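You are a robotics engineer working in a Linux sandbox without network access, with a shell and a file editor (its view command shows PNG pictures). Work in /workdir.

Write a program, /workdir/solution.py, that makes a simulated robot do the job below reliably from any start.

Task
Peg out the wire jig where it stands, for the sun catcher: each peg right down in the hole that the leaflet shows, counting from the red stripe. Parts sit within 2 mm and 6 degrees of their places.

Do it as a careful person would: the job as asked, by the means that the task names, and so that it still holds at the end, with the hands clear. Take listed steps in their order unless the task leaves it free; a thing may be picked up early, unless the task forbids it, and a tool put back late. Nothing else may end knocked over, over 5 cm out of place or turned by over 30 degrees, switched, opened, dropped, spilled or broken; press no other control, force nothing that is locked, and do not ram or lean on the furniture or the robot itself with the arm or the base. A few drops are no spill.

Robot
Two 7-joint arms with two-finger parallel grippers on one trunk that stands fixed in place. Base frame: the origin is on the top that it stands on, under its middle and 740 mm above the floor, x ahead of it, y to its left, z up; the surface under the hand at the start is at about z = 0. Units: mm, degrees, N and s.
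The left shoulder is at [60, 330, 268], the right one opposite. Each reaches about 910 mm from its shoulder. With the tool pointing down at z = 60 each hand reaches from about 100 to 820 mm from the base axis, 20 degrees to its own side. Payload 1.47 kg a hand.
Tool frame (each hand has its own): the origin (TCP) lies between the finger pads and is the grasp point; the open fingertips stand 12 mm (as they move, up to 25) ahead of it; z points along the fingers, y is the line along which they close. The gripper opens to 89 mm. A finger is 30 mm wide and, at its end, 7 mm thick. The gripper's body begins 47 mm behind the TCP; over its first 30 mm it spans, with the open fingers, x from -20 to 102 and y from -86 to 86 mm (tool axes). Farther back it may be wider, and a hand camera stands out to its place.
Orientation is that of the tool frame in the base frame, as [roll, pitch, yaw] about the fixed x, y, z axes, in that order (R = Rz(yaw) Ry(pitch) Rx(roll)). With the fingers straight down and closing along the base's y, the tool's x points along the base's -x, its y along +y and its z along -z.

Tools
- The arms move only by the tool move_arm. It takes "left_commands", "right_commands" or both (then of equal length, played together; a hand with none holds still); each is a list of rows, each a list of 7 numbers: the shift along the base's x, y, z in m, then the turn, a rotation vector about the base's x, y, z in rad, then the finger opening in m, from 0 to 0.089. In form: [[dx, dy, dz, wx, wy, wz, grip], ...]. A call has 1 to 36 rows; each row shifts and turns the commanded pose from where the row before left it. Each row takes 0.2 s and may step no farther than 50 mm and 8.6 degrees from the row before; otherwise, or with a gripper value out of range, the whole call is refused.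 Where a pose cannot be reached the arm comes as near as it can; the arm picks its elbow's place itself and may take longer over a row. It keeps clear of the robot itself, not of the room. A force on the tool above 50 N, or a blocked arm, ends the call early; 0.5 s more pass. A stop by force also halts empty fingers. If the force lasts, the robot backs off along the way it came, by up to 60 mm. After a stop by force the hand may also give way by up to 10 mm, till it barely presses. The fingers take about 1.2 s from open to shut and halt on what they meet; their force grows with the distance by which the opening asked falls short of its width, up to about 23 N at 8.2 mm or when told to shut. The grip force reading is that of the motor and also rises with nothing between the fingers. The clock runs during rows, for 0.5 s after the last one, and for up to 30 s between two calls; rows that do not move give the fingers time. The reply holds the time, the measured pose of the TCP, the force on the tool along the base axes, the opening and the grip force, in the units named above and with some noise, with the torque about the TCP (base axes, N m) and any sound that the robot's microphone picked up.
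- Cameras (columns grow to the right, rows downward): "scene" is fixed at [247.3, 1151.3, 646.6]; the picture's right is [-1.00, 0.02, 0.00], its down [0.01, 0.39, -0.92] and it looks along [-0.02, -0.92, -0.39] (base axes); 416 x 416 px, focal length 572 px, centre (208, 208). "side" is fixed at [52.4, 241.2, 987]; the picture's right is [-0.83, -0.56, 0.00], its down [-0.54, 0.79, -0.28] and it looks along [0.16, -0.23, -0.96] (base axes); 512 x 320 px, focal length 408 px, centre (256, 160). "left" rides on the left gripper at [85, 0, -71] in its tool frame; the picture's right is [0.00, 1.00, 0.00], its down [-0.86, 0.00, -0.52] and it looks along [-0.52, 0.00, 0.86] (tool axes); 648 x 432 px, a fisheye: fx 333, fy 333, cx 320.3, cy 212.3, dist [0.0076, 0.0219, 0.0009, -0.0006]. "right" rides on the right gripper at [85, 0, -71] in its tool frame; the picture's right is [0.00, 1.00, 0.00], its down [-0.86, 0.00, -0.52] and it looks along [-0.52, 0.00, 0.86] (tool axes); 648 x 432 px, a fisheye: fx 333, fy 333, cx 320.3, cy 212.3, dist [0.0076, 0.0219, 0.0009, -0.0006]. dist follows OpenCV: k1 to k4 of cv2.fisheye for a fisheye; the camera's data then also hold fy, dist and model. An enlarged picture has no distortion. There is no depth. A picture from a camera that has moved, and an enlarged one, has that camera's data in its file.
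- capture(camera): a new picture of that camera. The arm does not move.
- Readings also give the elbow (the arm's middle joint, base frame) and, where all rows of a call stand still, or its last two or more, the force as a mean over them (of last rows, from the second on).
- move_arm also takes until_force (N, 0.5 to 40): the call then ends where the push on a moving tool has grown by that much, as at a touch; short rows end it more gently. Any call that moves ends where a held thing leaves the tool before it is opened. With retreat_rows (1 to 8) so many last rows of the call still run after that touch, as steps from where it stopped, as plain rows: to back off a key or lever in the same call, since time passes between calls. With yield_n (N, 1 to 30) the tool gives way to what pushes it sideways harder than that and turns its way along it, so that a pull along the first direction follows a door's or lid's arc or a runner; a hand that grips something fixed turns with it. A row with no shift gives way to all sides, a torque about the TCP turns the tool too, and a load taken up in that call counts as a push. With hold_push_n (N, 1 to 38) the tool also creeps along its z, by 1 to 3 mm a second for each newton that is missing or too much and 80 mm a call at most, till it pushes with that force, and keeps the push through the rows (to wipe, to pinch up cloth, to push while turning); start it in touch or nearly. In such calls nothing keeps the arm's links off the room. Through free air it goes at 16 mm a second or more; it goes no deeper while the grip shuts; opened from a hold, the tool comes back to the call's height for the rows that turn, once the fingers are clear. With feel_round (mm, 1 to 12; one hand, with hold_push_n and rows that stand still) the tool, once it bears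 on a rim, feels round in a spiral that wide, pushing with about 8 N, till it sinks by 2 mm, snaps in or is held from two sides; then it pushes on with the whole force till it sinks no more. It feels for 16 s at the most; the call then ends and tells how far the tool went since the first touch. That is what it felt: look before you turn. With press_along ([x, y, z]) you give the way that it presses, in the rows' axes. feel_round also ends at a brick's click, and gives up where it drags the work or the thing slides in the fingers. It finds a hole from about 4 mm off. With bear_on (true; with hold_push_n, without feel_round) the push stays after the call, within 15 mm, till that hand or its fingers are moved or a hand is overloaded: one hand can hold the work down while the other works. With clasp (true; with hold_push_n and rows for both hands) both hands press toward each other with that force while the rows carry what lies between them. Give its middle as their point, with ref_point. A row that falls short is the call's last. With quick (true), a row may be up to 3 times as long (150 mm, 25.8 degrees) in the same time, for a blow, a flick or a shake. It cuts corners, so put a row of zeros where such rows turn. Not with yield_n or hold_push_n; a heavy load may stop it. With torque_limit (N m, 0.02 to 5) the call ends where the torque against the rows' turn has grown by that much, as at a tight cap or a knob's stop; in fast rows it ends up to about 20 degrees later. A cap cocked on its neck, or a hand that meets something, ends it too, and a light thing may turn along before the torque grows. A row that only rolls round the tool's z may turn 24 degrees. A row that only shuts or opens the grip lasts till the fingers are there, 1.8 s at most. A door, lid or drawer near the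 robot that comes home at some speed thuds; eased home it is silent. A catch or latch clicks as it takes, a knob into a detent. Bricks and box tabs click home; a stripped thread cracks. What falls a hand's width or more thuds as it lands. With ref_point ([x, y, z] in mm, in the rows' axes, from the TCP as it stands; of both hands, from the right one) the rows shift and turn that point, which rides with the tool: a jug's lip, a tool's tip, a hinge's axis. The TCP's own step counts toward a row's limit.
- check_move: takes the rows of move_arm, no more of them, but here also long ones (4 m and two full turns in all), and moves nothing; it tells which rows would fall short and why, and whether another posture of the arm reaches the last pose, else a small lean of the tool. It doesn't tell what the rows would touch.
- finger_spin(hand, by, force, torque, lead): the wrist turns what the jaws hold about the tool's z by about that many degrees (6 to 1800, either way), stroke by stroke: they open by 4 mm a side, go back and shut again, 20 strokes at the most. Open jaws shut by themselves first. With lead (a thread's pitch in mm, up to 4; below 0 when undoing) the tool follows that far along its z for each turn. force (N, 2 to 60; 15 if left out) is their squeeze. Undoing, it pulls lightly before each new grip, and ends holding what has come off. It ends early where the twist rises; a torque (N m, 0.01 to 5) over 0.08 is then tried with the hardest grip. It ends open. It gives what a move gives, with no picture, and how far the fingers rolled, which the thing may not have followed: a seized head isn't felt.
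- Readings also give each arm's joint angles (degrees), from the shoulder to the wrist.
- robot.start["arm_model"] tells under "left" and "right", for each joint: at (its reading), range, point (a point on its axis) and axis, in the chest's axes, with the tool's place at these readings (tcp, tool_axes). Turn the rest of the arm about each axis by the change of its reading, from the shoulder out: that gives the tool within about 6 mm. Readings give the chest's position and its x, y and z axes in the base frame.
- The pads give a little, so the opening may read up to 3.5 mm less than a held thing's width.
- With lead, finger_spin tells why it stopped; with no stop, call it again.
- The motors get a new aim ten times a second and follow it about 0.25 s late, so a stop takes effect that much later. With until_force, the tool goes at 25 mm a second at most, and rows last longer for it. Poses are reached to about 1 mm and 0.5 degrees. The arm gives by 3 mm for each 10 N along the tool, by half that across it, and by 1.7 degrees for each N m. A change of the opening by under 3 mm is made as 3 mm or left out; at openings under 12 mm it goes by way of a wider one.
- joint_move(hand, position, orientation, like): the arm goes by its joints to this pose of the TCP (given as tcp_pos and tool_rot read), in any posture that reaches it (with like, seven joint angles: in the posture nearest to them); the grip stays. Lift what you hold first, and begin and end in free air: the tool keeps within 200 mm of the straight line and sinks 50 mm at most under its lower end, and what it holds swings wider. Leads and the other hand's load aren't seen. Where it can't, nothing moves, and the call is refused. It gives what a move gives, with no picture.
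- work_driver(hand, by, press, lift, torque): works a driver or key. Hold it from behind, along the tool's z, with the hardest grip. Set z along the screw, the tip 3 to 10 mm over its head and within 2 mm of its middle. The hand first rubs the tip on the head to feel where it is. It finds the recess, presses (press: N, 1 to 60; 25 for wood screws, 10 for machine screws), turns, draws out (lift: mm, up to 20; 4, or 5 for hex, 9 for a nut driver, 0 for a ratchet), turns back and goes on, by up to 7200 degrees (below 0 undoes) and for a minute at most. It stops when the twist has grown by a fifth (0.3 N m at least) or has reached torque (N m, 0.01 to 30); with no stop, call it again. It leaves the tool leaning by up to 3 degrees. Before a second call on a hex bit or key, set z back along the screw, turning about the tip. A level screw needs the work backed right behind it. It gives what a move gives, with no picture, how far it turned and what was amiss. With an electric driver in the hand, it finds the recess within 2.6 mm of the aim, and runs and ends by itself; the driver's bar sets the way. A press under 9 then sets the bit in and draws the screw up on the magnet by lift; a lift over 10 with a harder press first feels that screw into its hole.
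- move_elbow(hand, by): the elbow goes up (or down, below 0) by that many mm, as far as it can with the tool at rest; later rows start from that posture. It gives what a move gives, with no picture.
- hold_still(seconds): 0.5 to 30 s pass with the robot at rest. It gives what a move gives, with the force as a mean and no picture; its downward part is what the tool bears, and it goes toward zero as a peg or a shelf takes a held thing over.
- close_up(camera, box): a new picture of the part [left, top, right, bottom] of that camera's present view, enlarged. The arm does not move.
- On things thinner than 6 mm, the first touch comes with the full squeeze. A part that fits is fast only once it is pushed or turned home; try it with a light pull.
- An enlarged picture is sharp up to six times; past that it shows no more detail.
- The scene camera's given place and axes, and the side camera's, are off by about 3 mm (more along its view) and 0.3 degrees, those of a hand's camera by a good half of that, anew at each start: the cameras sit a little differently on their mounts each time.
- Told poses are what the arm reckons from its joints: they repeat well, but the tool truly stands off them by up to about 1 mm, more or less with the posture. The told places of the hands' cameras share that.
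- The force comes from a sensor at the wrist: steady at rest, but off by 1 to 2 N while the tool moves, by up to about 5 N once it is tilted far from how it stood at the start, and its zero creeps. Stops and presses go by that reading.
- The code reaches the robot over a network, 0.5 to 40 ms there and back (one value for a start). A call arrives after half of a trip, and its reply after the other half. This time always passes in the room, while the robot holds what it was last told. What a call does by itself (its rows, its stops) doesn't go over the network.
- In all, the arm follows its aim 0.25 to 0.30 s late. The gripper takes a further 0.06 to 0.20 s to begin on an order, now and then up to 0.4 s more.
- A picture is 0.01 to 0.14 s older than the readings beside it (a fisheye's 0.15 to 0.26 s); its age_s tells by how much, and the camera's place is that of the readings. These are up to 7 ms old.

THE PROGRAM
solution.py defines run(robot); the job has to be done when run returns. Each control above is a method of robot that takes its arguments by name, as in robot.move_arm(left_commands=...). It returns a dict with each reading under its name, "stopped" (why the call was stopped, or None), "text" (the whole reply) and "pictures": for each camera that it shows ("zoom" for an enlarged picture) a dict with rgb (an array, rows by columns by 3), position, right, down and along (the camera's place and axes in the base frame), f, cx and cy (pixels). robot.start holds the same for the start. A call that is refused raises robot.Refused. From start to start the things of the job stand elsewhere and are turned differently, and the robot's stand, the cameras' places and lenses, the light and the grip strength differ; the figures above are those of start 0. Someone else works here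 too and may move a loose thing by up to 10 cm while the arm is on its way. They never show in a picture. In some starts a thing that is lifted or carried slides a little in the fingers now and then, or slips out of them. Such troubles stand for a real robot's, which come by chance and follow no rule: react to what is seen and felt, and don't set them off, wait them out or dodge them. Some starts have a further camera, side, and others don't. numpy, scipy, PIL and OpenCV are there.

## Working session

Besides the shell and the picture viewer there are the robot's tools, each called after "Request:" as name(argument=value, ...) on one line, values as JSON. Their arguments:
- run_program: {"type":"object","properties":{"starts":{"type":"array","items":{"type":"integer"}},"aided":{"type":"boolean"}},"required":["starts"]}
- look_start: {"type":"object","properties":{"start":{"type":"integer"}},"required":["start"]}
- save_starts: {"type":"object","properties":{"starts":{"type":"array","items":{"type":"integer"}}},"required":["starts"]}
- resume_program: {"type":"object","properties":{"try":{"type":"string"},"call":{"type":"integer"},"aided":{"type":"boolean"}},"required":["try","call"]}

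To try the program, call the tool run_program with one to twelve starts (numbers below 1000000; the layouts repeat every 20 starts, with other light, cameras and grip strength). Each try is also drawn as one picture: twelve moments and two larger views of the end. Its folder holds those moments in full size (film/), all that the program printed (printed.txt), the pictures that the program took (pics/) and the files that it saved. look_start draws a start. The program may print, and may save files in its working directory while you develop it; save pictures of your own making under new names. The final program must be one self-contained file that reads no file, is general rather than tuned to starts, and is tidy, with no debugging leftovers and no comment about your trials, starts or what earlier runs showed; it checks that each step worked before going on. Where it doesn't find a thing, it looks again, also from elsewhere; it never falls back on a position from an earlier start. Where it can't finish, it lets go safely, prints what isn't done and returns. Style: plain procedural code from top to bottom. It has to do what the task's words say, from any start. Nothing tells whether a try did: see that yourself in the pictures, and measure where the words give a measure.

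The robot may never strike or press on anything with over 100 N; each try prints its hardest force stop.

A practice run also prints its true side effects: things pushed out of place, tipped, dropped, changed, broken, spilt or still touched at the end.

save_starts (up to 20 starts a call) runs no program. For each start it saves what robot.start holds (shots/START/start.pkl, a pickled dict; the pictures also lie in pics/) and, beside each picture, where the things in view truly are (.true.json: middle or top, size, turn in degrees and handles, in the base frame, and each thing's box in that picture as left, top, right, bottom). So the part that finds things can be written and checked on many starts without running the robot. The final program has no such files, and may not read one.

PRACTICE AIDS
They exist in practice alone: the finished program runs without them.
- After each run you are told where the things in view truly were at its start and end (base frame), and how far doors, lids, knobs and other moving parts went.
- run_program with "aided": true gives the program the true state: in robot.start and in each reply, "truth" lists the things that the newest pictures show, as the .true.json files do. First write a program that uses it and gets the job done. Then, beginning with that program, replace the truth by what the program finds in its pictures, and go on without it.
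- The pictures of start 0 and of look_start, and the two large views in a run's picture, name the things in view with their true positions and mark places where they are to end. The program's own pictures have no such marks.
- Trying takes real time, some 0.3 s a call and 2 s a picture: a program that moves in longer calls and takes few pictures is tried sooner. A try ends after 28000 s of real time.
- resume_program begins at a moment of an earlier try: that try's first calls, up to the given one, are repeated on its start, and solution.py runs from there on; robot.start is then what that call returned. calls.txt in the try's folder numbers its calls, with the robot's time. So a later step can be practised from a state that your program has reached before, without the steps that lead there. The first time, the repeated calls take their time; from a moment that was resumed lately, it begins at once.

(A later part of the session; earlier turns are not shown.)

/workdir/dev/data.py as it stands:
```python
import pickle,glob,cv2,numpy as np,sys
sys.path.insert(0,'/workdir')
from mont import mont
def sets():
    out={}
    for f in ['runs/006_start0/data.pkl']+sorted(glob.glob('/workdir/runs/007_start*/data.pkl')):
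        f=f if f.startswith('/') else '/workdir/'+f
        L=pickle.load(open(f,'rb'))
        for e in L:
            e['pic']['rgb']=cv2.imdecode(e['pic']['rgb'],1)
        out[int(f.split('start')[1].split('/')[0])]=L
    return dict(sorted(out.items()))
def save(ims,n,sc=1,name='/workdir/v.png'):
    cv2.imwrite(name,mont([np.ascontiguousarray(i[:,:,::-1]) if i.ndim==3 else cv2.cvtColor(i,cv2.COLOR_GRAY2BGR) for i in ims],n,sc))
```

```bash
cd /workdir && cat src/70_look* src/80_handle*
```

```text
# ---------------------------------------------------------------- looking

def lens_of(hand, picture):
    """A hand camera's data, in the tool frame."""
    position, axes = pose(hand)
    lens = dict(picture, hand=hand, position=(picture['position'] - position) @ axes)
    return dict(lens, **{name: picture[name] @ axes for name in ('right', 'down', 'along')})


def look(robot, hand, target=None, half=None):
    """A view by a hand's camera: the whole picture, or an enlarged one that shows so much around a target."""
    note(robot.hold_still(seconds=0.5))
    if target is None:
        return dict(note(robot.capture(camera=hand))['pictures'][hand], hand=hand)
    position, axes = pose(hand)
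    lens, local = lenses[hand], (target - position) @ axes
    size = np.array(lens['rgb'].shape[1::-1])
    reach = min(lens['f'] * np.arctan(half / np.linalg.norm(local - lens['position'])), size.min() / 2)
    middle = np.clip(project(lens, local), reach, size - reach)
    box = [int(edge) for edge in (*(middle - reach), *(middle + reach))]
    return dict(note(robot.close_up(camera=hand, box=box))['pictures']['zoom'], hand=hand)


def look_from(robot, hand, position, azimuth, target=None, half=None):
    """A view from a place, with the camera as near to this side as can be; None if the hand cannot get there."""
    poses = [(position, down(azimuth + off)) for off in (0, 15, -15, 30, -30, 50, -50)]
    try:
        travel_to_any(robot, hand, [p for p in poses if reachable(hand, *p, WIDE)])
    except NoWay:
        return None
    return look(robot, hand, target, half)


def locate_jig(robot, hand):
    """Searches the bench for the jig."""
    set_grip(robot, hand, WIDE)
    for x, y, azimuth in ((210, -30, 180), (150, -60, 165), (270, 20, 180), (230, 60, 120), (260, -90, -120)):
        view = look_from(robot, hand, np.array([x, y, 270.0]), azimuth)
        jig = None if view is None else search_jig(view)
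        if jig is not None:
            scene['jig'] = jig
            return
    raise Trouble('the jig was not found')


def calibrate(robot, hand):
    """Measures how a hand's camera sits on its mount, by looking at the jig from several sides."""
    views = []
    for height, rolls in ((150, (-130, -10, 110)), (180, (150, 50, -70))):
        for roll in rolls:
            azimuth = bearing(wrist_at(hand, over_jig(height), roll)[:, 0])
            view = look_from(robot, hand, over_jig(height), azimuth, over_jig(JIG_TOP), 85)
            views += [] if view is None else [view]
        fit = fit_mount(views, scene['jig'])
        if fit is not None:
            mounts[hand], scene['jig'] = fit
            return
        locate_jig(robot, hand)
        views = []
    raise Trouble(f'the {hand} camera does not see the jig\'s holes')


def could_be_loose(point):
    """Whether a place is on the bench around the board, and neither the leaflet's nor a seated peg's."""
    ahead, left = jig_offsets(point)
    yaw = scene['leaflet']['yaw']
    behind, beside = (point - scene['leaflet']['foot']) @ np.array([heading(yaw), heading(yaw + 90)]).T
    return (abs(ahead) < 300 and abs(left) < 430 and (behind < 0 or abs(beside) > LEAFLET_WIDTH / 2)
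            and all(np.linalg.norm(point - peg['centre']) > 11 for peg in scene['seated']))


def survey(robot):
    """Looks over the bench, from other places each time, for the leaflet and the loose pegs."""
    hand = scene['hand']
    set_grip(robot, hand, WIDE)
    scene['surveys'] += 1
    shift = 35 * heading(137 * scene['surveys']) if scene['surveys'] > 1 else 0
    places = [(-60, -80, 180), (-60, 80, 180), (10, -70, 90), (10, 70, -90)]
    places.sort(key=lambda place: wrist_turn(hand, over_jig(0), down(place[2])))
    views = [look_from(robot, hand, over_jig(270) + [x, y, 0] + shift, azimuth) for x, y, azimuth in places]
    views = [view for view in views if view is not None]
    leaflet = search_leaflet(views) if views else None
    if leaflet is not None:
        scene['leaflet'] = leaflet
    if 'leaflet' not in scene:
        raise Trouble('the leaflet was not found')
    scene['loose'] = [dict(colour=colour, centre=head, axis=-UP)
                      for colour in RADIUS for head in spot_heads(views, colour) if could_be_loose(head)]


def read_leaflet(robot):
    """The pegs that the leaflet asks for, once two looks at it agree."""
    hand, readings = scene['hand'], []
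    for before, beside, height in ((60, 0, 220), (80, 20, 200), (50, -15, 250), (100, 40, 180), (70, 30, 280)):
        yaw = scene['leaflet']['yaw']
        position = at_height(plan_panel() - before * heading(yaw) + beside * heading(yaw + 90), height)
        view = look_from(robot, hand, position, yaw + 180, plan_panel(), 95)
        reading = None if view is None else read_panel(view)
        if reading and reading in readings:
            return reading
        readings.append(reading)
    raise Trouble('the leaflet could not be read')


def hover_poses(hand, point):
    """The poses for a close look at a place: upright ones first, and those that need little turning."""
    poses = []
    for lean, azimuth in itertools.product((0, -15), range(0, 360, 20)):
        axes = down(azimuth, lean)
        position = point + axes[:, 2] * (HOVER - point[2]) / axes[2, 2]
        if clearance(position, axes, WIDE, tall_things()) > 14:
            poses.append((wrist_turn(hand, position, axes) - 30 * lean, position, axes))
    poses.sort(key=lambda option: option[0])
    return list(itertools.islice(((p, a) for _, p, a in poses if posture(hand, p, a) is not None), 16))


def inspect(robot, peg):
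    """Looks closely from two sides at a peg and at all that is near it; returns the peg as it truly stands."""
    place = peg['centre']
    hands = sorted(SIDE, key=lambda hand: (len(hover_poses(hand, place)) < 6, hand != scene['hand']))
    scene['loose'] = [other for other in scene['loose'] if other is not peg]
    for hand in hands:
        poses = hover_poses(hand, place)
        if len(poses) < 2:
            continue
        take_turn(robot, hand)
        set_grip(robot, hand, WIDE)
        try:
            first = poses[travel_to_any(robot, hand, poses)][1]
            views = [look(robot, hand, place, 70)]
            travel_to_any(robot, hand, [(position, axes) for position, axes in hover_poses(hand, place)
                                        if angle_between(axes[:, 0], first[:, 0]) > 35])
            views.append(look(robot, hand, place, 70))
            break
        except NoWay:
            continue
    else:
        raise Trouble(f'no hand gets to the {peg["colour"]} peg at {np.round(place)}')
    near = [other for other in scene['loose'] if np.linalg.norm(other['centre'] - place) < 45]
    guesses = [(colour, head) for colour in RADIUS for head in spot_heads(views, colour)]
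    found = []
    for colour, guess in guesses + [(other['colour'], other['centre']) for other in [peg] + near]:
        if could_be_loose(guess) and all(np.linalg.norm(guess - seen['centre']) > 11 for seen in found):
            seen = fit_loose_peg(views, colour, guess)
            if seen and could_be_loose(seen['centre']) and is_apart(seen, found, 11):
                found.append(seen)
    scene['loose'] = found + [other for other in scene['loose']
                              if np.linalg.norm(other['centre'] - place) >= 45 and is_apart(other, found, 18)]
    found = [seen for seen in found if seen['colour'] == peg['colour']]
    if not found:
        raise Trouble(f'there is no {peg["colour"]} peg at {np.round(place)}')
    return min(found, key=lambda seen: np.linalg.norm(seen['centre'] - place))


def is_apart(peg, others, distance):
    return all(np.linalg.norm(peg['centre'] - other['centre']) > distance
               for other in others if other['colour'] == peg['colour'])


def in_base(hand, peg):
    """A peg that is given in a hand's tool frame, in the base frame."""
    position, axes = pose(hand)
    return dict(peg, centre=position + axes @ peg['centre'], axis=axes @ peg['axis'])


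def in_tool(hand, peg):
    """A peg between a hand's shut pads, in the tool frame."""
    position, axes = pose(hand)
    return dict(peg, centre=(peg['centre'] - position) @ axes * [1, 0, 1], axis=unit(peg['axis'] @ axes * [1, 0, 1]))


def pitch_of(peg):
    """The angle from the tool's z toward its x at which a held peg's pin points."""
    return np.degrees(np.arctan2(peg['axis'][0], peg['axis'][2]))


def is_holding(hand):
    return hand in held and abs(state[hand + '_gripper_width'] - 2 * RADIUS[held[hand]['colour']]) < 3.5


def check_hold(robot, hand):
    """Measures how the held peg sits between the fingers now; returns the view."""
    peg = in_base(hand, held[hand])
    view = look(robot, hand, peg['centre'], 48)
    if not is_holding(hand):
        raise Trouble(f'the {peg["colour"]} peg is not between the {hand} pads')
    x, y, z = pose(hand)[1].T
    freedoms = [[*(2 * x), 0, 0, 0], [*(0.3 * y), 0, 0, 0], [*(2 * z), 0, 0, 0], [0, 0, 0, *(0.15 * y)]]
    guesses = [dict(peg, centre=peg['centre'] + ahead * z, axis=turn(np.radians(pitch) * y) @ peg['axis'])
               for ahead in (0, 7) for pitch in (0, -25, 25, -55, 55)]
    best = fit_head([view], peg, freedoms, (3, 2, 1.5, 1, 1, 1))
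    if best['fit'] < 0.75:
        other = max((fit_head([view], guess, freedoms) for guess in guesses), key=lambda found: found['fit'])
        best = other if other['fit'] > best['fit'] + 0.08 else best
    if best['fit'] < 0.35:
        raise Trouble(f'the {peg["colour"]} peg is not seen between the {hand} pads')
    held[hand] = in_tool(hand, best)
    return view


# ---------------------------------------------------------------- handling a peg

def free_length(peg):
    """How much of a held peg's head stands clear of the fingers for the other hand to take."""
    if -160 < pitch_of(peg) < 65:
        return 0
    tip = fingertip(2 * RADIUS[peg['colour']])
    corners = np.array([[-15, 0, tip], [15, 0, tip], [-15, 0, tip - 30]])
    return np.min((corners - peg['centre']) @ peg['axis']) + HEAD / 2


def grasp_options(peg):
    """The ways to take a peg: cost, tool axes, and how far the head lies along x and behind the fingertips."""
    radius, axis = RADIUS[peg['colour']], peg['axis']
    if abs(axis[2]) > 0.9:
        sides = range(0, 360, 15) if abs(axis[2]) > 0.99 else (bearing(axis), bearing(axis) + 180)
        depths = ((0, 5), (4, 1)) if axis[2] < 0 else ((0, -2),)
        return [(cost - lean, down(side, lean), 0, depth)
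                for side in sides for lean in (0, -15) for cost, depth in depths]
    sides = {0: ((0, -17), (2, -15), (4, -13), (40, 0), (41, 7), (41, -7), (43, 12), (46, 16)),
             180: ((40, 0), (41, 7), (41, -7), (43, 13), (43, -13), (46, 17), (46, -17))}
    return [(cost + extra - lean, down(bearing(axis) + side, lean), along, depth)
            for side, places in sides.items() for cost, along in places for lean in (0, -15)
            for extra, depth in ((0, min(radius - 2, 7)), (3, 3))]


def plan_grasps(peg):
    """The grasps that keep clear of all else, the best first: hand, TCP, axes and opening."""
    width = 2 * RADIUS[peg['colour']]
    low, tall = low_things(peg['centre'], peg), tall_things()
    grasps = []
    for (cost, axes, along, depth), play_each_side in itertools.product(grasp_options(peg), (7, 4)):
        opening = width + 2 * play_each_side
        position = peg['centre'] - axes @ [along, 0, fingertip(width) - depth]
        above_bench = position[2] + 25 * axes[2, 2] - 15 * abs(axes[2, 0])
        gap = clearance(position, axes, opening, low)
        if above_bench > 1.2 and gap > 2 and clearance(position, axes, opening, tall) > 8:
            cost += 25 / min(gap, 10) + (7 - play_each_side)
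            grasps += [(cost + wrist_turn(hand, position, axes) / 60 + 6 * (hand != scene['hand']),
                        hand, position, axes, opening) for hand in SIDE]
    grasps.sort(key=lambda grasp: grasp[0])
    return (grasp[1:] for grasp in grasps if all(posture(grasp[1], position, grasp[3]) is not None
                                                 for position in (grasp[2], backed_off(grasp[2], grasp[3]))))


def backed_off(position, axes):
    """The place at carrying height from which the tool comes along its z to a position."""
    return position + axes[:, 2] * (HOVER - position[2]) / axes[2, 2]


def feel_toward(robot, hand, position, force, step=4):
    """Moves a hand gently to a position or till it touches; returns how far short of it it stops."""
    way = unit(position - pose(hand)[0])
    play(robot, hand, rows_to(hand, position, step=step), until_force=force)
    return (position - pose(hand)[0]) @ way


def pick(robot, peg):
    """Takes up a peg that has been inspected; returns the hand that holds it."""
    for hand, position, axes, opening in itertools.islice(plan_grasps(peg), 20):
        try:
            take_turn(robot, hand)
            travel(robot, hand, backed_off(position, axes), axes)
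        except NoWay:
            continue
        if in_reach(robot, hand, position):
            break
    else:
        raise Trouble(f'there is no room to take the {peg["colour"]} peg at {np.round(peg["centre"])}')
    set_grip(robot, hand, opening + 20)
    scene['loose'] = [other for other in scene['loose'] if other is not peg]
    seen = fit_head([look(robot, hand, peg['centre'], 35)], peg, SHIFTS[:2], (3, 2, 1, 1))
    if seen['fit'] < 0.3 or np.linalg.norm(seen['centre'] - peg['centre']) > 3:
        raise Trouble(f'the {peg["colour"]} peg is no longer at {np.round(peg["centre"])}')
    position = position + seen['centre'] - peg['centre']
    set_grip(robot, hand, opening)
    glide(robot, hand, position - 35 * axes[:, 2], axes)
    if feel_toward(robot, hand, position, 6) > 2.5:
        raise Trouble(f'the fingers met something beside the {peg["colour"]} peg')
    held[hand] = in_tool(hand, seen)
    set_grip(robot, hand, 0)
    if not is_holding(hand):
        raise Trouble(f'the fingers missed the {peg["colour"]} peg')
    glide(robot, hand, pose(hand)[0] + 16 * UP, step=4)
    glide(robot, hand, backed_off(pose(hand)[0], axes))
    check_hold(robot, hand)
    return hand


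def let_go(robot, hand):
    """Opens the fingers a little and draws them off the peg along the tool's z."""
    peg = held.pop(hand)
    set_grip(robot, hand, max(state[hand + '_gripper_width'], 2 * RADIUS[peg['colour']]) + 7)
    position, axes = pose(hand)
    glide(robot, hand, position - 24 * axes[:, 2], step=6)


def meeting_pose(hand):
    """The pose in which a hand holds its peg level at the meeting place, the head toward the other hand."""
    pitch, side = pitch_of(held[hand]) % 360, SIDE[hand]
    axes = down(90 * side, 90 - pitch) if pitch < 135 else down(-90 * side, 270 - pitch)
    return MEETING - axes @ held[hand]['centre'], axes


def hand_over(robot, giver):
    """Passes a peg to the other hand, which takes it by the top of its head; returns that hand."""
    taker, colour = OTHER[giver], held[giver]['colour']
    axes = frame(SIDE[giver] * Y, UP)
    travel(robot, giver, *meeting_pose(giver))
    unpark(robot, taker)
    set_grip(robot, taker, 2 * RADIUS[colour] + 16)
    travel(robot, taker, MEETING - 110 * axes[:, 2], axes)
    check_hold(robot, giver)
    if free_length(held[giver]) < 7.5:
        raise Trouble(f'too little of the {colour} peg stands out of the {giver} fingers')
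    glide(robot, giver, *meeting_pose(giver))
    peg = in_base(giver, held[giver])
    depth = min(free_length(held[giver]) - 2, 16)
    position = peg['centre'] - (fingertip(2 * RADIUS[colour]) + HEAD / 2 - depth) * axes[:, 2]
    glide(robot, taker, position - 20 * axes[:, 2], axes)
    if feel_toward(robot, taker, position, 4, 3) > 2.5:
        raise Trouble(f'the {taker} fingers met something before the {colour} peg')
    held[taker] = in_tool(taker, peg)
    set_grip(robot, taker, 0)
    if not is_holding(taker):
        raise Trouble(f'the {taker} fingers missed the {colour} peg')
    del held[giver]
    set_grip(robot, giver, 2 * RADIUS[colour] + 16)
    glide(robot, taker, pose(taker)[0] - 30 * axes[:, 2], step=6)
    glide(robot, taker, pose(taker)[0] - 60 * axes[:, 2])
    take_turn(robot, taker)
    return taker


def put_down(robot, hand):
    """Lays a held peg on a free part of the bench, where there is room to take it anew."""
    peg, pitch = held[hand], pitch_of(held[hand])
    lean = np.clip(min((upright - pitch for upright in (-180, -90, 0, 90, 180)), key=abs), -15, 15)
    tall, poses = tall_things(), []
    for spot in jig_point(grid(np.arange(-190, 150, 30), np.arange(-320, 321, 40)).reshape(-1, 2)):
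        others = [np.linalg.norm((other['centre'] - spot)[:2]) for other in scene['loose']]
        room = np.linalg.norm((tall - spot)[:, :2], axis=1).min()
        if ground(spot, 45) == 0 and could_be_loose(spot) and min(others, default=99) > 65 and room > 90:
            stretch = abs(np.linalg.norm((spot - shoulder(hand))[:2]) - 400)
            poses += [(stretch + np.linalg.norm(spot - over_jig(0)), at_height(spot, HOVER), down(side, lean))
                      for side in (bearing(wrist_at(hand, spot, roll)[:, 0]) for roll in (-60, 60))]
    poses = (option[1:] for option in sorted(poses, key=lambda option: option[0]))
    poses = (p for p in poses if all(reachable(hand, at_height(p[0], z), p[1], 40) for z in (HOVER, 30)))
    travel_to_any(robot, hand, list(itertools.islice(poses, 12)))
    glide(robot, hand, at_height(pose(hand)[0], 70))
    feel_toward(robot, hand, at_height(pose(hand)[0], 20), 3, 2)
    glide(robot, hand, pose(hand)[0] + 0.7 * UP)
    scene['loose'].append(in_base(hand, peg))
    let_go(robot, hand)
    glide(robot, hand, at_height(pose(hand)[0], HOVER))


def seated_peg(colour, hole):
    """A peg as it is to stand in a hole (row and column from the middle one)."""
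    return dict(colour=colour, centre=jig_point(PITCH * np.array(hole)) + HEAD / 2 * UP, axis=-UP, hole=hole)


def seating_pose(hand, hole, azimuth):
    """The pose in which a hand's peg stands right down in a hole."""
    axes = down(azimuth, -pitch_of(held[hand]))
    return seated_peg(held[hand]['colour'], hole)['centre'] - axes @ held[hand]['centre'], axes


def points_down(peg):
    """Whether a peg is held so that it can be stood in a hole."""
    return -20 < pitch_of(peg) < 30 and abs(peg['centre'][0]) < 14


def follow_jig(view):
    """Takes the jig's pose from a view, if enough of its holes show there."""
    jig = track_jig(view, scene['jig'])
    if jig is not None:
        scene['jig'] = jig
        scene['seated'] = [seated_peg(peg['colour'], peg['hole']) for peg in scene['seated']]
    return jig is not None


def insert(robot, hand, hole):
    """Sets the held peg right down into a hole and lets go of it."""
    colour = held[hand]['colour']
    low, options = low_things(seated_peg(colour, hole)['centre']), []
    for azimuth in range(0, 360, 15):
        position, axes = seating_pose(hand, hole, azimuth)
        gap = clearance(position, axes, 2 * RADIUS[colour] + 8, low)
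        if gap > 1.5 and all(reachable(hand, place, axes, 40) for place in (position, position + 50 * UP)):
            options.append((60 / min(gap, 10) + wrist_turn(hand, position, axes) / 60, azimuth, position, axes))
    options.sort(key=lambda option: option[0])
    azimuth = options[travel_to_any(robot, hand, [(option[2] + 50 * UP, option[3]) for option in options])][1]
    for _ in range(4):
        view = check_hold(robot, hand)
        if not points_down(held[hand]):
            raise Trouble(f'the {colour} peg has turned in the fingers')
        if not (follow_jig(view) or follow_jig(look(robot, hand))):
            raise Trouble('the jig is not where it stood')
        position, axes = seating_pose(hand, hole, azimuth)
        glide(robot, hand, position + 40 * UP, axes)
        glide(robot, hand, position + (PIN + 6) * UP, axes, 8)
        feel_toward(robot, hand, position - 3 * UP, 6, 1.5)
        if is_holding(hand) and pose(hand)[0][2] > position[2] + 2:
            play(robot, hand, still_rows(hand, 4), hold_push_n=12, feel_round=5, press_along=[0, 0, -1])
        if pose(hand)[0][2] < position[2] + 2:
            break
        glide(robot, hand, at_height(pose(hand)[0], position[2] + 50), step=10)
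    else:
        raise Trouble(f'the {colour} peg does not go into its hole')
    let_go(robot, hand)
    glide(robot, hand, at_height(pose(hand)[0], HOVER))
    peg = seated_peg(colour, hole)
    if outline_fit(look(robot, hand, peg['centre'], 35), peg, 1.2) < 0.3:
        raise Trouble(f'the {colour} peg is not seen in its hole')
    scene['seated'].append(peg)
```

```bash
cd /workdir && cat src/90_run* dev/x_log.py dev/lib.py dev/build.py; ls dev
```

```text
# ---------------------------------------------------------------- the job

def get_ready(robot):
    """Finds the jig, the leaflet and the pegs, and measures both cameras; returns what the leaflet asks for."""
    for hand in SIDE:
        glide(robot, hand, at_height(pose(hand)[0], 310))
    take_turn(robot, 'right')
    locate_jig(robot, 'right')
    persist(robot, survey)
    plan = persist(robot, read_leaflet)
    calibrate(robot, 'right')
    take_turn(robot, 'left')
    calibrate(robot, 'left')
    return sorted(plan, key=lambda wanted: list(RADIUS).index(wanted[0]))


def persist(robot, step):
    """Does a step that only looks; where it fails, looks over the bench and does it again."""
    for _ in range(2):
        try:
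            return step(robot)
        except Trouble as trouble:
            print(f'Looking again: {trouble}.')
            if step is not survey:
                survey(robot)
    return step(robot)


def next_peg(robot, colour, hole):
    """The loose peg to take for a hole: one that lies in its way, else the handiest of its colour."""
    if not any(peg['colour'] == colour for peg in scene['loose']):
        survey(robot)
    target = seated_peg(colour, hole)['centre']
    for peg in scene['loose']:
        if np.linalg.norm((peg['centre'] - target)[:2]) < RADIUS[colour] + 20:
            return peg
    pegs = [peg for peg in scene['loose'] if peg['colour'] == colour]
    if not pegs:
        raise Trouble(f'no loose {colour} peg is in sight')
    return min(pegs, key=lambda peg: abs(np.linalg.norm((peg['centre'] - shoulder(scene['hand']))[:2]) - 430))


def fill_hole(robot, colour, hole):
    """Takes a peg, turns it pin down if need be, and sets it into a hole."""
    for _ in range(4):
        hand = pick(robot, inspect(robot, next_peg(robot, colour, hole)))
        if held[hand]['colour'] == colour:
            if free_length(held[hand]) > 8:
                hand = hand_over(robot, hand)
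            if points_down(held[hand]):
                insert(robot, hand, hole)
                return
        put_down(robot, hand)
    raise Trouble(f'no {colour} peg could be taken pin down')


def free_hands(robot):
    """Draws both hands back from whatever they were at, and lays down what they hold."""
    for hand in SIDE:
        if not is_holding(hand) or all(map(is_holding, SIDE)) and hand != scene['hand']:
            if held.pop(hand, None):
                set_grip(robot, hand, state[hand + '_gripper_width'] + 10)
    for hand in sorted(SIDE, key=lambda hand: hand == scene['hand']):
        position, axes = pose(hand)
        if position[2] < HOVER - 5:
            glide(robot, hand, at_height(position, HOVER), step=8)
        elif np.linalg.norm(position - MEETING) < 60 and hand != scene['hand']:
            glide(robot, hand, position - 70 * axes[:, 2], step=8)
    take_turn(robot, next(iter(held), scene['hand']))
    if held:
        put_down(robot, scene['hand'])


def review(robot):
    """Looks at the jig from two sides and keeps as seated only the pegs that stand right down in their holes."""
    hand = scene['hand']
    set_grip(robot, hand, WIDE)
    for attempt in range(2):
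        rolls = sorted((-130, -50, 30, 110), key=lambda roll: abs(roll - joints(hand)[6]))
        sides = (bearing(wrist_at(hand, over_jig(170), roll)[:, 0]) for roll in rolls)
        views = (look_from(robot, hand, over_jig(170), side, over_jig(JIG_TOP), 85) for side in sides)
        views = list(itertools.islice((view for view in views if view is not None), 2))
        if len(views) == 2 and all(map(follow_jig, views)):
            break
        locate_jig(robot, hand)
    else:
        raise Trouble('the jig could not be checked')
    seated = []
    for peg in (seated_peg(colour, (row, column)) for colour, row, column in scene['plan']):
        seen = fit_head(views, peg, SHIFTS, (2, 1.5, 1, 1))
        off = seen['centre'] - peg['centre']
        if seen['fit'] > 0.3 and np.linalg.norm(off[:2]) < 2 and abs(off[2]) < 2:
            seated.append(peg)
    scene['seated'] = seated


def open_holes():
    done = [(peg['colour'], *peg['hole']) for peg in scene['seated']]
    return [wanted for wanted in scene['plan'] if wanted not in done]


def peg_out(robot):
    """Fills the holes in the leaflet's order; after any trouble it takes stock and goes on."""
    failures = dict.fromkeys(scene['plan'], 0)
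    for _ in range(60):
        to_do = [wanted for wanted in open_holes() if failures[wanted] < 6]
        try:
            if to_do:
                fill_hole(robot, to_do[0][0], to_do[0][1:])
                continue
            before = open_holes()
            review(robot)
            if open_holes() == before:
                return
        except Trouble as trouble:
            print(f'Taking stock: {trouble}.')
            if to_do:
                failures[to_do[0]] += 1
            free_hands(robot)
            review(robot)
        survey(robot)


def run(robot):
    note(robot.start)
    held.clear()
    scene.clear()
    scene.update(loose=[], seated=[], surveys=0, hand='right')
    for hand in SIDE:
        grips[hand], mounts[hand] = WIDE, np.zeros(6)
        lenses[hand] = lens_of(hand, robot.start['pictures'][hand])
    try:
        scene['plan'] = get_ready(robot)
        peg_out(robot)
    except (Trouble, robot.Refused) as trouble:
        print(f'Stopping: {trouble}.')
    try:
        free_hands(robot)
        for hand in SIDE:
            park(robot, hand)
    except (Trouble, robot.Refused) as trouble:
        print(f'The hands could not be put away: {trouble}.')
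    if 'plan' not in scene:
        print('Not done: no peg has been set.')
    elif open_holes():
        for colour, row, column in open_holes():
            print(f'Not done: the {colour} peg for row {row + 4} from the stripe, hole {4 - column} from the left.')
    else:
        print('Done: every peg stands in its hole.')
import pickle, time as _time
np.set_printoptions(precision=1,suppress=True,linewidth=220)
_LOG=open('log.txt','w');_V=[];_depth=[0];_last={}
def _log(*a): print('%6.1f'%state.get('t',0),'  '*_depth[0],*a,file=_LOG,flush=True)
def _fmt(v):
    if isinstance(v,dict) and 'centre' in v: return '%s c%s a%s f%.2f'%(v['colour'],v['centre'],np.round(v['axis']*100).astype(int),v.get('fit',0))
    if isinstance(v,dict) or hasattr(v,'move_arm'): return ''
    if isinstance(v,np.ndarray) and v.ndim==2: return 'az%.0f/z%s'%(bearing(v[:,0]),np.round(v[:,2]*100).astype(int))
    if isinstance(v,(float,np.floating)): return '%.2f'%v
    return str(v)
def _wrap(name,after=None,enter=True):
    f=globals()[name]
    def g(*a,**k):
        if enter: _log(name,*[_fmt(v) for v in a])
        _depth[0]+=1
        try: r=f(*a,**k)
        except Trouble as e: _log('!!',name,e);raise
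        finally: _depth[0]-=1
        if after: _log(' ->',name,after(r,*a))
        return r
    globals()[name]=g
def _true(colour,near):
    T=[t for t in state.get('truth',[]) if colour+' peg' in t['name']]
    if not T: return ''
    t=min(T,key=lambda t:np.linalg.norm(np.array(t['centre'])-near));return 'true d%s tilt %s'%(np.array(t['centre'])-near,t['tilt'])
def _mid(p): return p['centre']+6*p['axis']
_look=look
def look(robot,hand,target=None,half=None):
    v=_look(robot,hand,target,half)
    _V.append(dict(pic={k:(cv2.imencode('.jpg',x[:,:,::-1],[1,97,cv2.IMWRITE_JPEG_SAMPLING_FACTOR,0x111111])[1] if k=='rgb' else x) for k,x in v.items()},t=state['t'],half=half,target=target,pose=pose(hand),held=dict(held),mounts=dict(mounts),scene=dict(scene),truth=state.get('truth')))
    for t in state.get('truth') or []:
        if 'peg' not in t['name']:
            c=np.array(t['centre']);o=_last.setdefault(t['name'],c)
            if np.linalg.norm(c-o)>1.5: _log('MOVED',t['name'],o,c,t['yaw']);_last[t['name']]=c
    return v
_play=play
def play(robot,hand,rows,**o):
    r=_play(robot,hand,rows,**o)
    if r or o: _log('play',hand,o,pose(hand)[0],state[hand+'_force'],'w',state[hand+'_gripper_width'],'|',r)
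    return r
_wrap('locate_jig',lambda r,*a:scene['jig'],False);_wrap('calibrate',lambda r,rb,h:(h,mounts[h],scene['jig']),False)
_wrap('survey',lambda r,*a:(scene['leaflet'],[p['colour'][0]+str(p['centre'].round()) for p in scene['loose']]),False)
_wrap('read_leaflet',lambda r,*a:len(r),False)
_wrap('inspect',lambda r,*a:_fmt(r)+' '+_true(r['colour'],_mid(r)),False);_wrap('pick',lambda r,*a:(r,_fmt(pose(r)[1])),False)
_wrap('check_hold',lambda r,rb,h:'#%d %s c%s pitch %.1f fit %.2f w %.1f free %.1f %s'%(len(_V)-1,h,held[h]['centre'],pitch_of(held[h]),held[h]['fit'],state[h+'_gripper_width'],free_length(held[h]),_true(held[h]['colour'],_mid(in_base(h,held[h])))),False)
_wrap('follow_jig',lambda r,*a:(r,scene['jig']),False)
for _n in ('hand_over','put_down','insert','fill_hole','free_hands'): _wrap(_n)
_wrap('review',lambda r,*a:len(scene['seated']),False);_wrap('travel',None,False)
_seat=seating_pose
_ft=feel_toward
def feel_toward(robot,hand,position,force,step=4):
    r=_ft(robot,hand,position,force,step);_log('   short by %.1f'%r,'off',pose(hand)[0]-position);return r
_run=run
def run(robot):
    t0=_time.process_time()
    try: _run(robot)
    finally: pickle.dump(_V,open('views.pkl','wb'));_log('cpu %.0f'%(_time.process_time()-t0))
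import glob,sys
sys.path.insert(0,'/workdir/dev')
def source(upto='99'):
    return ''.join(open(f).read() for f in sorted(glob.glob('/workdir/src/[0-9]*.py')) if f.split('/')[-1][:2]<=upto)
open('/tmp/libsrc.py','w').write(source())
exec(compile(source(),'/tmp/libsrc.py','exec'),globals())
np.set_printoptions(precision=2,suppress=True,linewidth=200)
from data import sets,save
def views(L,tag,hand=None):
    out=[]
    for e in L:
        if e['tag']==tag and hand in(None,e['hand']): out.append(dict(e['pic'],hand=e['hand'],entry=e))
    return out
def truth_of(L,name): 
    return [t for e in L for t in e['truth'] if name in t['name']][0]
import pickle
def true_peg(t):
    col=[c for c in RADIUS if c in t['name']][0]
    a=np.radians(t['tilt']);ax=-np.cos(a)*UP+np.sin(a)*heading(t['yaw']-90)
    if t['tilt']<10: ax=-UP
    return dict(colour=col,centre=np.array(t['centre'],float)-6*ax,axis=ax)
def hull_mask(v,peg,grow=0):
    F=frame(peg['axis'],np.array([.3,.8,.1]));r=RADIUS[peg['colour']]+grow
    P=np.array([peg['centre']+F@(r*heading(a)+s*(11+grow)*UP) for a in range(0,360,15) for s in(-1,1)])
    m=np.zeros(v['rgb'].shape[:2],np.uint8);cv2.fillConvexPoly(m,cv2.convexHull(np.rint(project(v,P)).astype(np.int32)),1);return m>0
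def all_pegs(L):
    out={}
    for e in L:
        for t in e['truth']:
            if 'peg' in t['name']: out[(t['name'],round(t['centre'][0]/8),round(t['centre'][1]/8))]=true_peg(t)
    return list(out.values())
import json
def layout(s):
    st=pickle.load(open(f'/workdir/shots/{s}/start.pkl','rb'));state.update(st);th={}
    for f in glob.glob(f'/workdir/shots/{s}/pics/*.true.json'):
        for t in json.load(open(f))['things']: th[(t['name'],tuple(t['centre']))]=t
    T=list(th.values());J=[t for t in T if t['name']=='wire jig'][0]['centre']
    scene['jig']=np.array([J[0],J[1],0,27.]);L=[t for t in T if 'leaflet' in t['name']][0];yaw=L['yaw']+90
    scene['leaflet']=dict(foot=at_height(L['centre'],0)-96.5*heading(yaw),yaw=yaw)
    scene['loose']=[true_peg(t) for t in T if 'peg' in t['name']];scene['seated']=[]
PLAN=[('blue', -1, 0), ('blue', 1, 0), ('red', 0, -2), ('red', 0, 2), ('gold', -3, 0), ('gold', -2, -2), ('gold', -2, 2), ('gold', 3, 0)]
import sys,glob
# usage: build.py [extra files...] ; joins src/*.py (and extras) into solution.py
src=''.join(open(f).read() for f in sorted(glob.glob('/workdir/src/[0-9]*.py')))
for f in sys.argv[1:]: src+='\n'+open(f).read()
compile(src,'solution.py','exec')
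open('/workdir/solution.py','w').write(src.rstrip()+'\n');print(src.count('\n'),'lines')
base0.py
build.py
collect.py
data.py
kin0.py
lib.py
mounts.pkl
t_col.py
t_jig.py
t_leaf.py
t_peg.py
t_pp.py
t_reach.py
t_tint.py
util.py
x_log.py
x_reach.py
```

```bash
cd /workdir && python dev/build.py dev/x_log.py
```

```text
1366 lines
```

Request:
run_program(starts=[4], aided=true)

```text
start 4: the program ran to its end; ended at 3446 s after 2736 calls; force stops 0; side effects: none; picture: runs/010_start4/film.png
truly, at the start (base frame, mm): large blue peg middle [398.0, 130.0, 30.0], turned -90.0 degrees; large blue peg middle [308.0, -160.0, 30.0], turned -90.0 degrees; medium red peg middle [307.0, 99.0, 28.0], turned 147.0 degrees; medium red peg middle [426.0, -232.0, 28.0], turned -49.0 degrees; small gold peg middle [270.0, 101.0, 28.0], turned 81.0 degrees; small gold peg middle [362.0, 95.0, 28.0], turned -28.0 degrees; small gold peg middle [263.0, -160.0, 30.0], turned -90.0 degrees; small gold peg middle [353.0, -160.0, 30.0], turned -90.0 degrees; jig leaflet middle [594.0, -81.0, 133.0], turned -87.0 degrees; wire jig middle [330.0, -15.0, 19.0], turned -90.0 degrees; green project board middle [330.0, -15.0, 13.0], turned -90.0 degrees
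truly, at the end (base frame, mm): large blue peg middle [311.0, -15.0, 32.0], turned -120.0 degrees; large blue peg middle [349.0, -15.0, 32.0], turned 58.0 degrees; medium red peg middle [173.0, -58.0, 9.0], turned -142.0 degrees; medium red peg middle [173.0, 62.0, 9.0], turned 43.0 degrees; small gold peg middle [187.0, -14.0, 6.0], turned 107.0 degrees; small gold peg middle [362.0, 95.0, 28.0], turned -28.0 degrees; small gold peg middle [263.0, -160.0, 30.0], turned -90.0 degrees; small gold peg middle [301.0, -34.0, 33.0], turned -124.0 degrees; beeswax cake middle [585.0, 510.0, 7.0], turned 90.0 degrees; brass wire reel middle [695.0, -395.0, 15.0], turned 90.0 degrees; steel bench block middle [580.0, -560.0, 10.0], turned 98.0 degrees; silver wire reel middle [680.0, -480.0, 15.0], turned 90.0 degrees; jig leaflet middle [594.0, -81.0, 133.0], turned -87.0 degrees; copper wire reel middle [690.0, -565.0, 15.0], turned 90.0 degrees
 could be taken pin down.
Taking stock: no red peg could be taken pin down.
Taking stock: the right hand cannot get to where it is needed.
Taking stock: no red peg could be taken pin down.
Taking stock: no red peg could be taken pin down.
Taking stock: no red peg could be taken pin down.
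Taking stock: no red peg could be taken pin down.
Taking stock: no red peg could be taken pin down.
Taking stock: no red peg could be taken pin down.
Taking stock: no red peg could be taken pin down.
Taking stock: the gold peg has turned in the fingers.
Taking stock: the gold peg has turned in the fingers.
Taking stock: the left fingers missed the gold peg.
Taking stock: the left fingers missed the gold peg.
Taking stock: the left fingers missed the gold peg.
Taking stock: the left fingers missed the gold peg.
Taking stock: the left fingers missed the gold peg.
Taking stock: the gold peg is not between the left pads.
Taking stock: there is no room to take the gold peg at [307. -38.  32.].
Taking stock: there is no room to take the gold peg at [306. -38.  32.].
Taking stock: there is no room to take the gold peg at [312. -39.  26.].
Taking stock: there is no room to take the gold peg at [306. -38.  32.].
Taking stock: there is no room to take the gold peg at [307. -37.  31.].
Taking stock: there is no room to take the gold peg at [306. -38.  32.].
Taking stock: there is no room to take the gold peg at [307. -37.  31.].
Taking stock: there is no room to take the gold peg at [306. -38.  32.].
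Taking stock: there is no room to take the gold peg at [307. -38.  31.].
Taking stock: there is no room to take the gold peg at [306. -38.  32.].
Taking stock: there is no room to take the gold peg at [307. -37.  30.].
Taking stock: there is no room to take the gold peg at [306. -38.  32.].
Taking stock: there is no room to take the gold peg at [307. -38.  31.].
Taking stock: the gold peg is no longer at [307. -37.  35.].
Taking stock: there is no room to take the gold peg at [306. -38.  31.].
Taking stock: there is no room to take the gold peg at [307. -37.  31.].
Not done: the red peg for row 4 from the stripe, hole 6 from the left.
Not done: the red peg for row 4 from the stripe, hole 2 from the left.
Not done: the gold peg for row 1 from the stripe, hole 4 from the left.
Not done: the gold peg for row 2 from the stripe, hole 6 from the left.
Not done: the gold peg for row 2 from the stripe, hole 2 from the left.
Not done: the gold peg for row 7 from the stripe, hole 4 from the left.
```

```bash
cd /workdir && head -150 runs/010_start4/log.txt | cut -c1-260; tail -1 runs/010_start4/log.txt
```

```text
  10.7   -> locate_jig [329.6 -14.7   0.2  27. ]
  26.8   -> survey ({'foot': array([497.6, -86.1,   0. ]), 'yaw': np.float64(3.0)}, ['b[ 309. -161.   38.]', 'b[399. 132.  35.]', 'r[ 428. -232.   33.]', 'r[308. 100.  32.]', 'g[ 354. -160.   38.]', 'g[363.  94.  32.]', 'g[270. 101.  31.]', 'g[ 264. -159.   39
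  37.6   -> read_leaflet 8
  50.8   -> calibrate ('right', array([-0.7,  1.5,  0.1, -0.1, -0.1, -0.2]), array([330.8, -14.5,   0.2,  27. ]))
  74.6   -> calibrate ('left', array([ 0.4, -1.8,  3.8,  0.1,  0. , -0.2]), array([330. , -15.5,  -0.3,  27. ]))
  74.6  fill_hole  blue (-1, 0)
  82.2     -> inspect blue c[397.7 128.6  35.4] a[   0    0 -100] f0.67 true d[0.3 1.4 0.6] tilt 0
  90.8      play left {'until_force': 6} [398.6 128.4  55.4] [-0.2, 0.0, -0.3] w 38.1 | None
  90.8         short by 0.1 off [ 0.9 -0.6  0.1]
  95.8       -> check_hold #16 left c[ 0.3  0.  19. ] pitch -2.1 fit 0.89 w 24.1 free 0.0 true d[-0.5  1.  -0.5] tilt 1
  95.8     -> pick ('left', 'az45/z[   0    0 -100]')
  95.8    insert  left (-1, 0)
  99.0       -> check_hold #17 left c[-0.3  0.  20.1] pitch -0.1 fit 0.91 w 24.1 free 0.0 true d[0.1 0.9 1.2] tilt 2
  99.0       -> follow_jig (True, array([330.4, -15.9,  -0.3,  26.8]))
 105.3      play left {'until_force': 6} [311.1 -15.4  57.2] [-0.4, 0.3, 0.3] w 24.1 | stopped in row 14 (left hand): the force on the tool changed by as much as was asked; the commanded pose now lies on the row's line, as far along as the tool got
 105.3         short by 2.3 off [-0.5  0.3  2.3]
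 110.1  fill_hole  blue (1, 0)
 117.4     -> inspect blue c[ 307.1 -160.9   35.5] a[   0    0 -100] f0.70 true d[0.9 0.9 0.5] tilt 0
 126.0      play left {'until_force': 6} [ 306.8 -161.3   54.6] [-0.1, 0.0, -0.3] w 38.1 | None
 126.0         short by -0.8 off [-0.3 -0.1 -0.8]
 131.1       -> check_hold #22 left c[ 3.   0.  16.9] pitch -13.9 fit 0.82 w 24.1 free 0.0 true d[ 0.2 -0.  -2.1] tilt 0
 131.1     -> pick ('left', 'az45/z[   0    0 -100]')
 131.1    insert  left (1, 0)
 131.1      !! insert the left hand cannot get to where it is needed
 131.1    !! fill_hole the left hand cannot get to where it is needed
 131.1  free_hands 
 131.1    put_down  left
 141.5      play left {'until_force': 3} [170.2 -55.   40.4] [-0.2, 0.2, 0.0] w 24.1 | stopped in row 17 (left hand): the force on the tool changed by as much as was asked; the commanded pose now lies on the row's line, as far along as the tool got
 141.5         short by 20.4 off [ 0.5 -0.3 20.4]
 154.8     -> follow_jig (True, array([330. , -15.6,  -0.3,  26.9]))
 154.8     -> follow_jig (True, array([330.2, -15.4,  -0.3,  27. ]))
 154.8   -> review 1
 171.3   -> survey ({'foot': array([496.6, -94.8,   0. ]), 'yaw': np.float64(3.0)}, ['b[188. -36.  15.]', 'r[308.  99.  35.]', 'r[ 426. -234.   34.]', 'g[363.  95.  36.]', 'g[ 352. -161.   38.]', 'g[269. 100.  34.]', 'g[ 262. -160.   37.]'])
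 171.3  fill_hole  blue (1, 0)
 178.9     -> inspect blue c[187.2 -37.8   8.8] a[-69 -72   0] f0.71 true d[1.  2.1 3.2] tilt 90
 185.9      !! pick the blue peg is no longer at [187. -38.   9.]
 185.9    !! fill_hole the blue peg is no longer at [187. -38.   9.]
 185.9  free_hands 
 194.8     -> follow_jig (True, array([330. , -15.5,  -0.3,  27.1]))
 194.8     -> follow_jig (True, array([330.1, -15.6,  -0.3,  27.1]))
 194.8   -> review 1
 209.6   -> survey ({'foot': array([496.5, -95. ,   0. ]), 'yaw': np.float64(3.0)}, ['b[187. -37.  10.]', 'r[308.  99.  36.]', 'r[ 425. -234.   34.]', 'g[ 352. -161.   37.]', 'g[363.  95.  37.]', 'g[ 262. -161.   37.]', 'g[271. 101.  35.]'])
 209.6  fill_hole  blue (1, 0)
 217.2     -> inspect blue c[187.4 -37.5   9.4] a[-69 -72   2] f0.70 true d[0.8 1.8 2.5] tilt 90
 224.2      !! pick the blue peg is no longer at [187. -37.   9.]
 224.2    !! fill_hole the blue peg is no longer at [187. -37.   9.]
 224.2  free_hands 
 231.5     -> follow_jig (True, array([330. , -15.7,  -0.3,  26.9]))
 231.5     -> follow_jig (True, array([330.1, -15.4,  -0.3,  27.3]))
 231.5   -> review 1
 248.5   -> survey ({'foot': array([496.5, -94.8,   0. ]), 'yaw': np.float64(3.0)}, ['b[188. -36.  15.]', 'r[308.  99.  35.]', 'r[ 426. -234.   33.]', 'g[ 352. -161.   37.]', 'g[ 260. -160.   37.]', 'g[269. 100.  33.]', 'g[362.  92.  36.]'])
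 248.5  fill_hole  blue (1, 0)
 256.7     -> inspect blue c[187.5 -37.3   9.6] a[-69 -72   2] f0.71 true d[0.6 1.6 2.3] tilt 90
 268.7      play left {'until_force': 6} [177.1 -47.9  28. ] [0.2, 0.0, -0.2] w 38.1 | None
 268.7         short by 0.5 off [ 0.  -0.2  0.5]
 274.2       -> check_hold #50 left c[-16.3  -0.   16.9] pitch 88.8 fit 0.71 w 23.4 free 11.8 true d[-0.2  0.1  1.4] tilt 90
 274.2     -> pick ('left', 'az-133/z[   0    0 -100]')
 274.2    hand_over  left
 289.1       -> check_hold #51 left c[-17.6  -0.   17.7] pitch 88.4 fit 0.76 w 23.4 free 12.9 true d[-0.3  2.3  1.7] tilt 91
 293.1      play right {'until_force': 4} [280.2 -25.3 199.6] [2.7, -1.4, 3.0] w 39.5 | None
 293.1         short by -0.1 off [-0.   0.1 -0.3]
 308.9    insert  right (1, 0)
 314.8       -> check_hold #52 right c[ 0.5 -0.  30.5] pitch 3.5 fit 0.91 w 24.1 free 0.0 true d[-1.6 -1.3  2.3] tilt 2
 314.8       -> follow_jig (True, array([330.6, -14.8,   0.2,  27. ]))
 320.2      play right {'until_force': 6} [349.  -14.4  66.9] [0.5, -1.6, 4.1] w 24.1 | None
 320.2         short by 1.4 off [0.7 0.7 1.4]
 325.5  fill_hole  red (0, -2)
 334.8     -> inspect red c[ 427.  -232.    33.5] a[   0    0 -100] f1.00 true d[-1.  -0.   0.5] tilt 0
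 343.4      play right {'until_force': 6} [ 427.1 -232.2   52.6] [0.1, -0.3, -0.1] w 31.5 | None
 343.4         short by -0.9 off [ 0.3 -0.3 -0.9]
 348.6       -> check_hold #57 right c[ 7.2  0.  12.3] pitch -16.0 fit 0.93 w 17.5 free 0.0 true d[ 1.5 -4.4 -6.6] tilt 0
 348.6     -> pick ('right', 'az120/z[   0    0 -100]')
 348.6    insert  right (0, -2)
 348.6      !! insert the right hand cannot get to where it is needed
 348.6    !! fill_hole the right hand cannot get to where it is needed
 348.6  free_hands 
 348.6    put_down  right
 358.0      play right {'until_force': 3} [170.1  64.8  40.5] [0.0, -0.8, -0.1] w 17.5 | stopped in row 17 (right hand): the force on the tool changed by as much as was asked; the commanded pose now lies on the row's line, as far along as the tool got
 358.0         short by 20.5 off [-0.2  0.1 20.5]
 371.5     -> follow_jig (True, array([330.9, -14.4,   0.1,  27.2]))
 371.5     -> follow_jig (True, array([330.8, -14.7,   0.2,  27.1]))
 371.5   -> review 2
 387.6   -> survey ({'foot': array([496.8, -86.1,   0. ]), 'yaw': np.float64(3.0)}, ['r[308. 100.  34.]', 'r[186.  45.   5.]', 'g[ 354. -161.   39.]', 'g[ 263. -161.   38.]', 'g[364.  96.  34.]', 'g[271. 100.  30.]'])
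 387.6  fill_hole  red (0, -2)
 395.2     -> inspect red c[186.9  45.5   9.5] a[-66  75  -4] f1.00 true d[-0.9 -1.  -0.2] tilt 90
 406.9      play right {'until_force': 6} [175.   58.3  27. ] [0.1, -0.4, -0.4] w 31.5 | None
 406.9         short by -0.5 off [ 0.1 -0.4 -0.5]
 412.3       -> check_hold #67 right c[5.  0.  0.6] pitch 143.4 fit 0.71 w 17.5 free -20.5 true d[ 12.4 -15.8 -22.1] tilt 90
 412.3     -> pick ('right', 'az132/z[   0    0 -100]')
 412.3    put_down  right
 419.3      play right {'until_force': 3} [170.5  64.9  33. ] [0.1, -0.6, 0.1] w 17.5 | stopped in row 21 (right hand): the force on the tool changed by as much as was asked; the commanded pose now lies on the row's line, as far along as the tool got
 419.3         short by 13.0 off [-0.2 -0.4 13. ]
 431.0     -> inspect red c[177.5  58.6   9. ] a[-70  71   1] f0.93 true d[-0.3 -0.8 -0.1] tilt 90
 441.1      play right {'until_force': 6} [165.6  70.7  27. ] [0.0, -0.3, -0.2] w 31.5 | None
 441.1         short by -0.0 off [ 0.2  0.1 -0. ]
 446.6       -> check_hold #71 right c[ 5.1 -0.  -0.6] pitch 146.6 fit 0.61 w 17.5 free -21.4 true d[ 13.6 -14.  -23.8] tilt 90
 446.6     -> pick ('right', 'az135/z[   0    0 -100]')
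 446.6    put_down  right
 453.7      play right {'until_force': 3} [170.3  64.9  32.9] [0.2, -0.5, 0.1] w 17.5 | stopped in row 21 (right hand): the force on the tool changed by as much as was asked; the commanded pose now lies on the row's line, as far along as the tool got
 453.7         short by 12.9 off [-0.1  0.  12.9]
 465.6     -> inspect red c[176.7  58.5   9. ] a[-69  72   2] f0.93 true d[-0.5 -0.8 -0.1] tilt 90
 474.7      play right {'until_force': 6} [165.1  71.1  26. ] [0.0, -0.3, -0.3] w 31.8 | None
 474.7         short by -1.0 off [ 0.1  0.4 -1. ]
 480.1       -> check_hold #75 right c[ 4.2  0.  -0.9] pitch 146.0 fit 0.61 w 17.5 free -21.2 true d[ 12.8 -14.3 -22.6] tilt 90
 480.1     -> pick ('right', 'az134/z[   0    0 -100]')
 480.1    put_down  right
 487.4      play right {'until_force': 3} [170.3  65.   31.8] [0.1, -0.8, 0.1] w 17.5 | stopped in row 21 (right hand): the force on the tool changed by as much as was asked; the commanded pose now lies on the row's line, as far along as the tool got
 487.4         short by 11.8 off [ 0.  -0.2 11.8]
 499.1     -> inspect red c[176.8  57.9   9.4] a[-70  71  -1] f0.93 true d[ 0.4 -0.1 -0.4] tilt 90
 509.2      play right {'until_force': 6} [165.1  70.3  27.3] [-0.1, -0.4, -0.2] w 31.5 | None
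 509.2         short by -0.1 off [ 0.3 -0.3 -0.1]
 514.9       -> check_hold #79 right c[ 4.8  0.  -0.5] pitch 147.4 fit 0.62 w 17.5 free -21.1 true d[ 13.3 -14.4 -23.6] tilt 90
 514.9     -> pick ('right', 'az135/z[  -1    0 -100]')
 514.9    put_down  right
 521.9      play right {'until_force': 3} [170.5  65.2  32.9] [0.2, -0.7, 0.1] w 17.5 | stopped in row 21 (right hand): the force on the tool changed by as much as was asked; the commanded pose now lies on the row's line, as far along as the tool got
 521.9         short by 12.9 off [ 0.4 -0.1 12.9]
 526.4    !! fill_hole no red peg could be taken pin down
 526.4  free_hands 
 535.3     -> follow_jig (True, array([330.5, -14.7,   0.1,  27.1]))
 535.3     -> follow_jig (True, array([330.8, -14.5,   0.2,  27.3]))
 535.3   -> review 2
 551.4   -> survey ({'foot': array([498.3, -77.8,   0. ]), 'yaw': np.float64(3.0)}, ['r[178.  58.   8.]', 'r[308.  99.  36.]', 'g[ 354. -160.   39.]', 'g[ 264. -159.   40.]', 'g[363.  95.  37.]', 'g[270. 103.  25.]'])
 551.4  fill_hole  red (0, -2)
 558.7     -> inspect red c[177.7  58.1   9.1] a[-69  72  -3] f1.00 true d[-0.5 -0.5  0. ] tilt 90
 570.8      play right {'until_force': 6} [165.1  70.7  27.7] [0.0, -0.5, -0.3] w 31.5 | None
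 570.8         short by 0.6 off [-0.4 -0.1  0.6]
 576.2       -> check_hold #89 right c[5.2 0.  0.5] pitch 143.8 fit 0.65 w 17.5 free -20.7 true d[ 13.2 -14.5 -23.8] tilt 90
 576.2     -> pick ('right', 'az134/z[  -1    0 -100]')
 576.2    put_down  right
 583.4      play right {'until_force': 3} [170.8  65.2  33.6] [0.4, -0.8, -0.5] w 17.5 | stopped in row 20 (right hand): the force on the tool changed by as much as was asked; the commanded pose now lies on the row's line, as far along as the tool got
 583.4         short by 13.6 off [ 0.1  0.6 13.6]
 595.2     -> inspect red c[177.9  58.5   8.8] a[-70  71   1] f0.92 true d[-0.7 -0.8  0.2] tilt 90
 604.7      play right {'until_force': 6} [165.2  70.6  27.3] [0.1, -0.4, -0.5] w 31.8 | None
 604.7         short by 0.5 off [-0.7  0.1  0.5]
 610.1       -> check_hold #93 right c[ 5.2  0.  -0.7] pitch 146.9 fit 0.65 w 17.5 free -21.6 true d[ 13.2 -14.7 -24.3] tilt 90
 610.1     -> pick ('right', 'az134/z[   0    0 -100]')
 610.1    put_down  right
 617.2      play right {'until_force': 3} [170.6  65.5  33.2] [0.5, -0.8, 0.0] w 17.5 | stopped in row 20 (right hand): the force on the tool changed by as much as was asked; the commanded pose now lies on the row's line, as far along as the tool got
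 617.2         short by 13.2 off [ 0.4 -0.1 13.2]
 628.9     -> inspect red c[177.6  58.6   8.6] a[-71  71   0] f0.93 true d[-0.3 -0.8  0.3] tilt 90
 639.2      play right {'until_force': 6} [165.4  71.   26.5] [0.3, -0.2, -0.4] w 31.5 | None
 639.2         short by -0.2 off [-0.3  0.4 -0.1]
 644.6       -> check_hold #97 right c[ 5.1  0.  -0.6] pitch 146.0 fit 0.62 w 17.5 free -21.5 true d[ 13.5 -14.6 -23.4] tilt 90
 644.6     -> pick ('right', 'az135/z[   0    0 -100]')
 644.6    put_down  right
 651.8      play right {'until_force': 3} [170.7  65.   32.6] [0.5, -0.7, 0.0] w 17.5 | stopped in row 21 (right hand): the force on the tool changed by as much as was asked; the commanded pose now lies on the row's line, as far along as the tool got
 651.8         short by 12.6 off [ 0.3 -0.1 12.6]
 663.5     -> inspect red c[177.7  58.3   8.4] a[-70  71   1] f0.93 true d[-0.5 -0.6  0.6] tilt 90
 673.7      play right {'until_force': 6} [165.8  70.7  26.1] [0.3, -0.3, -0.5] w 31.8 | None
 673.7         short by -0.3 off [ 0.4  0.4 -0.3]
3446.2  cpu 82
```

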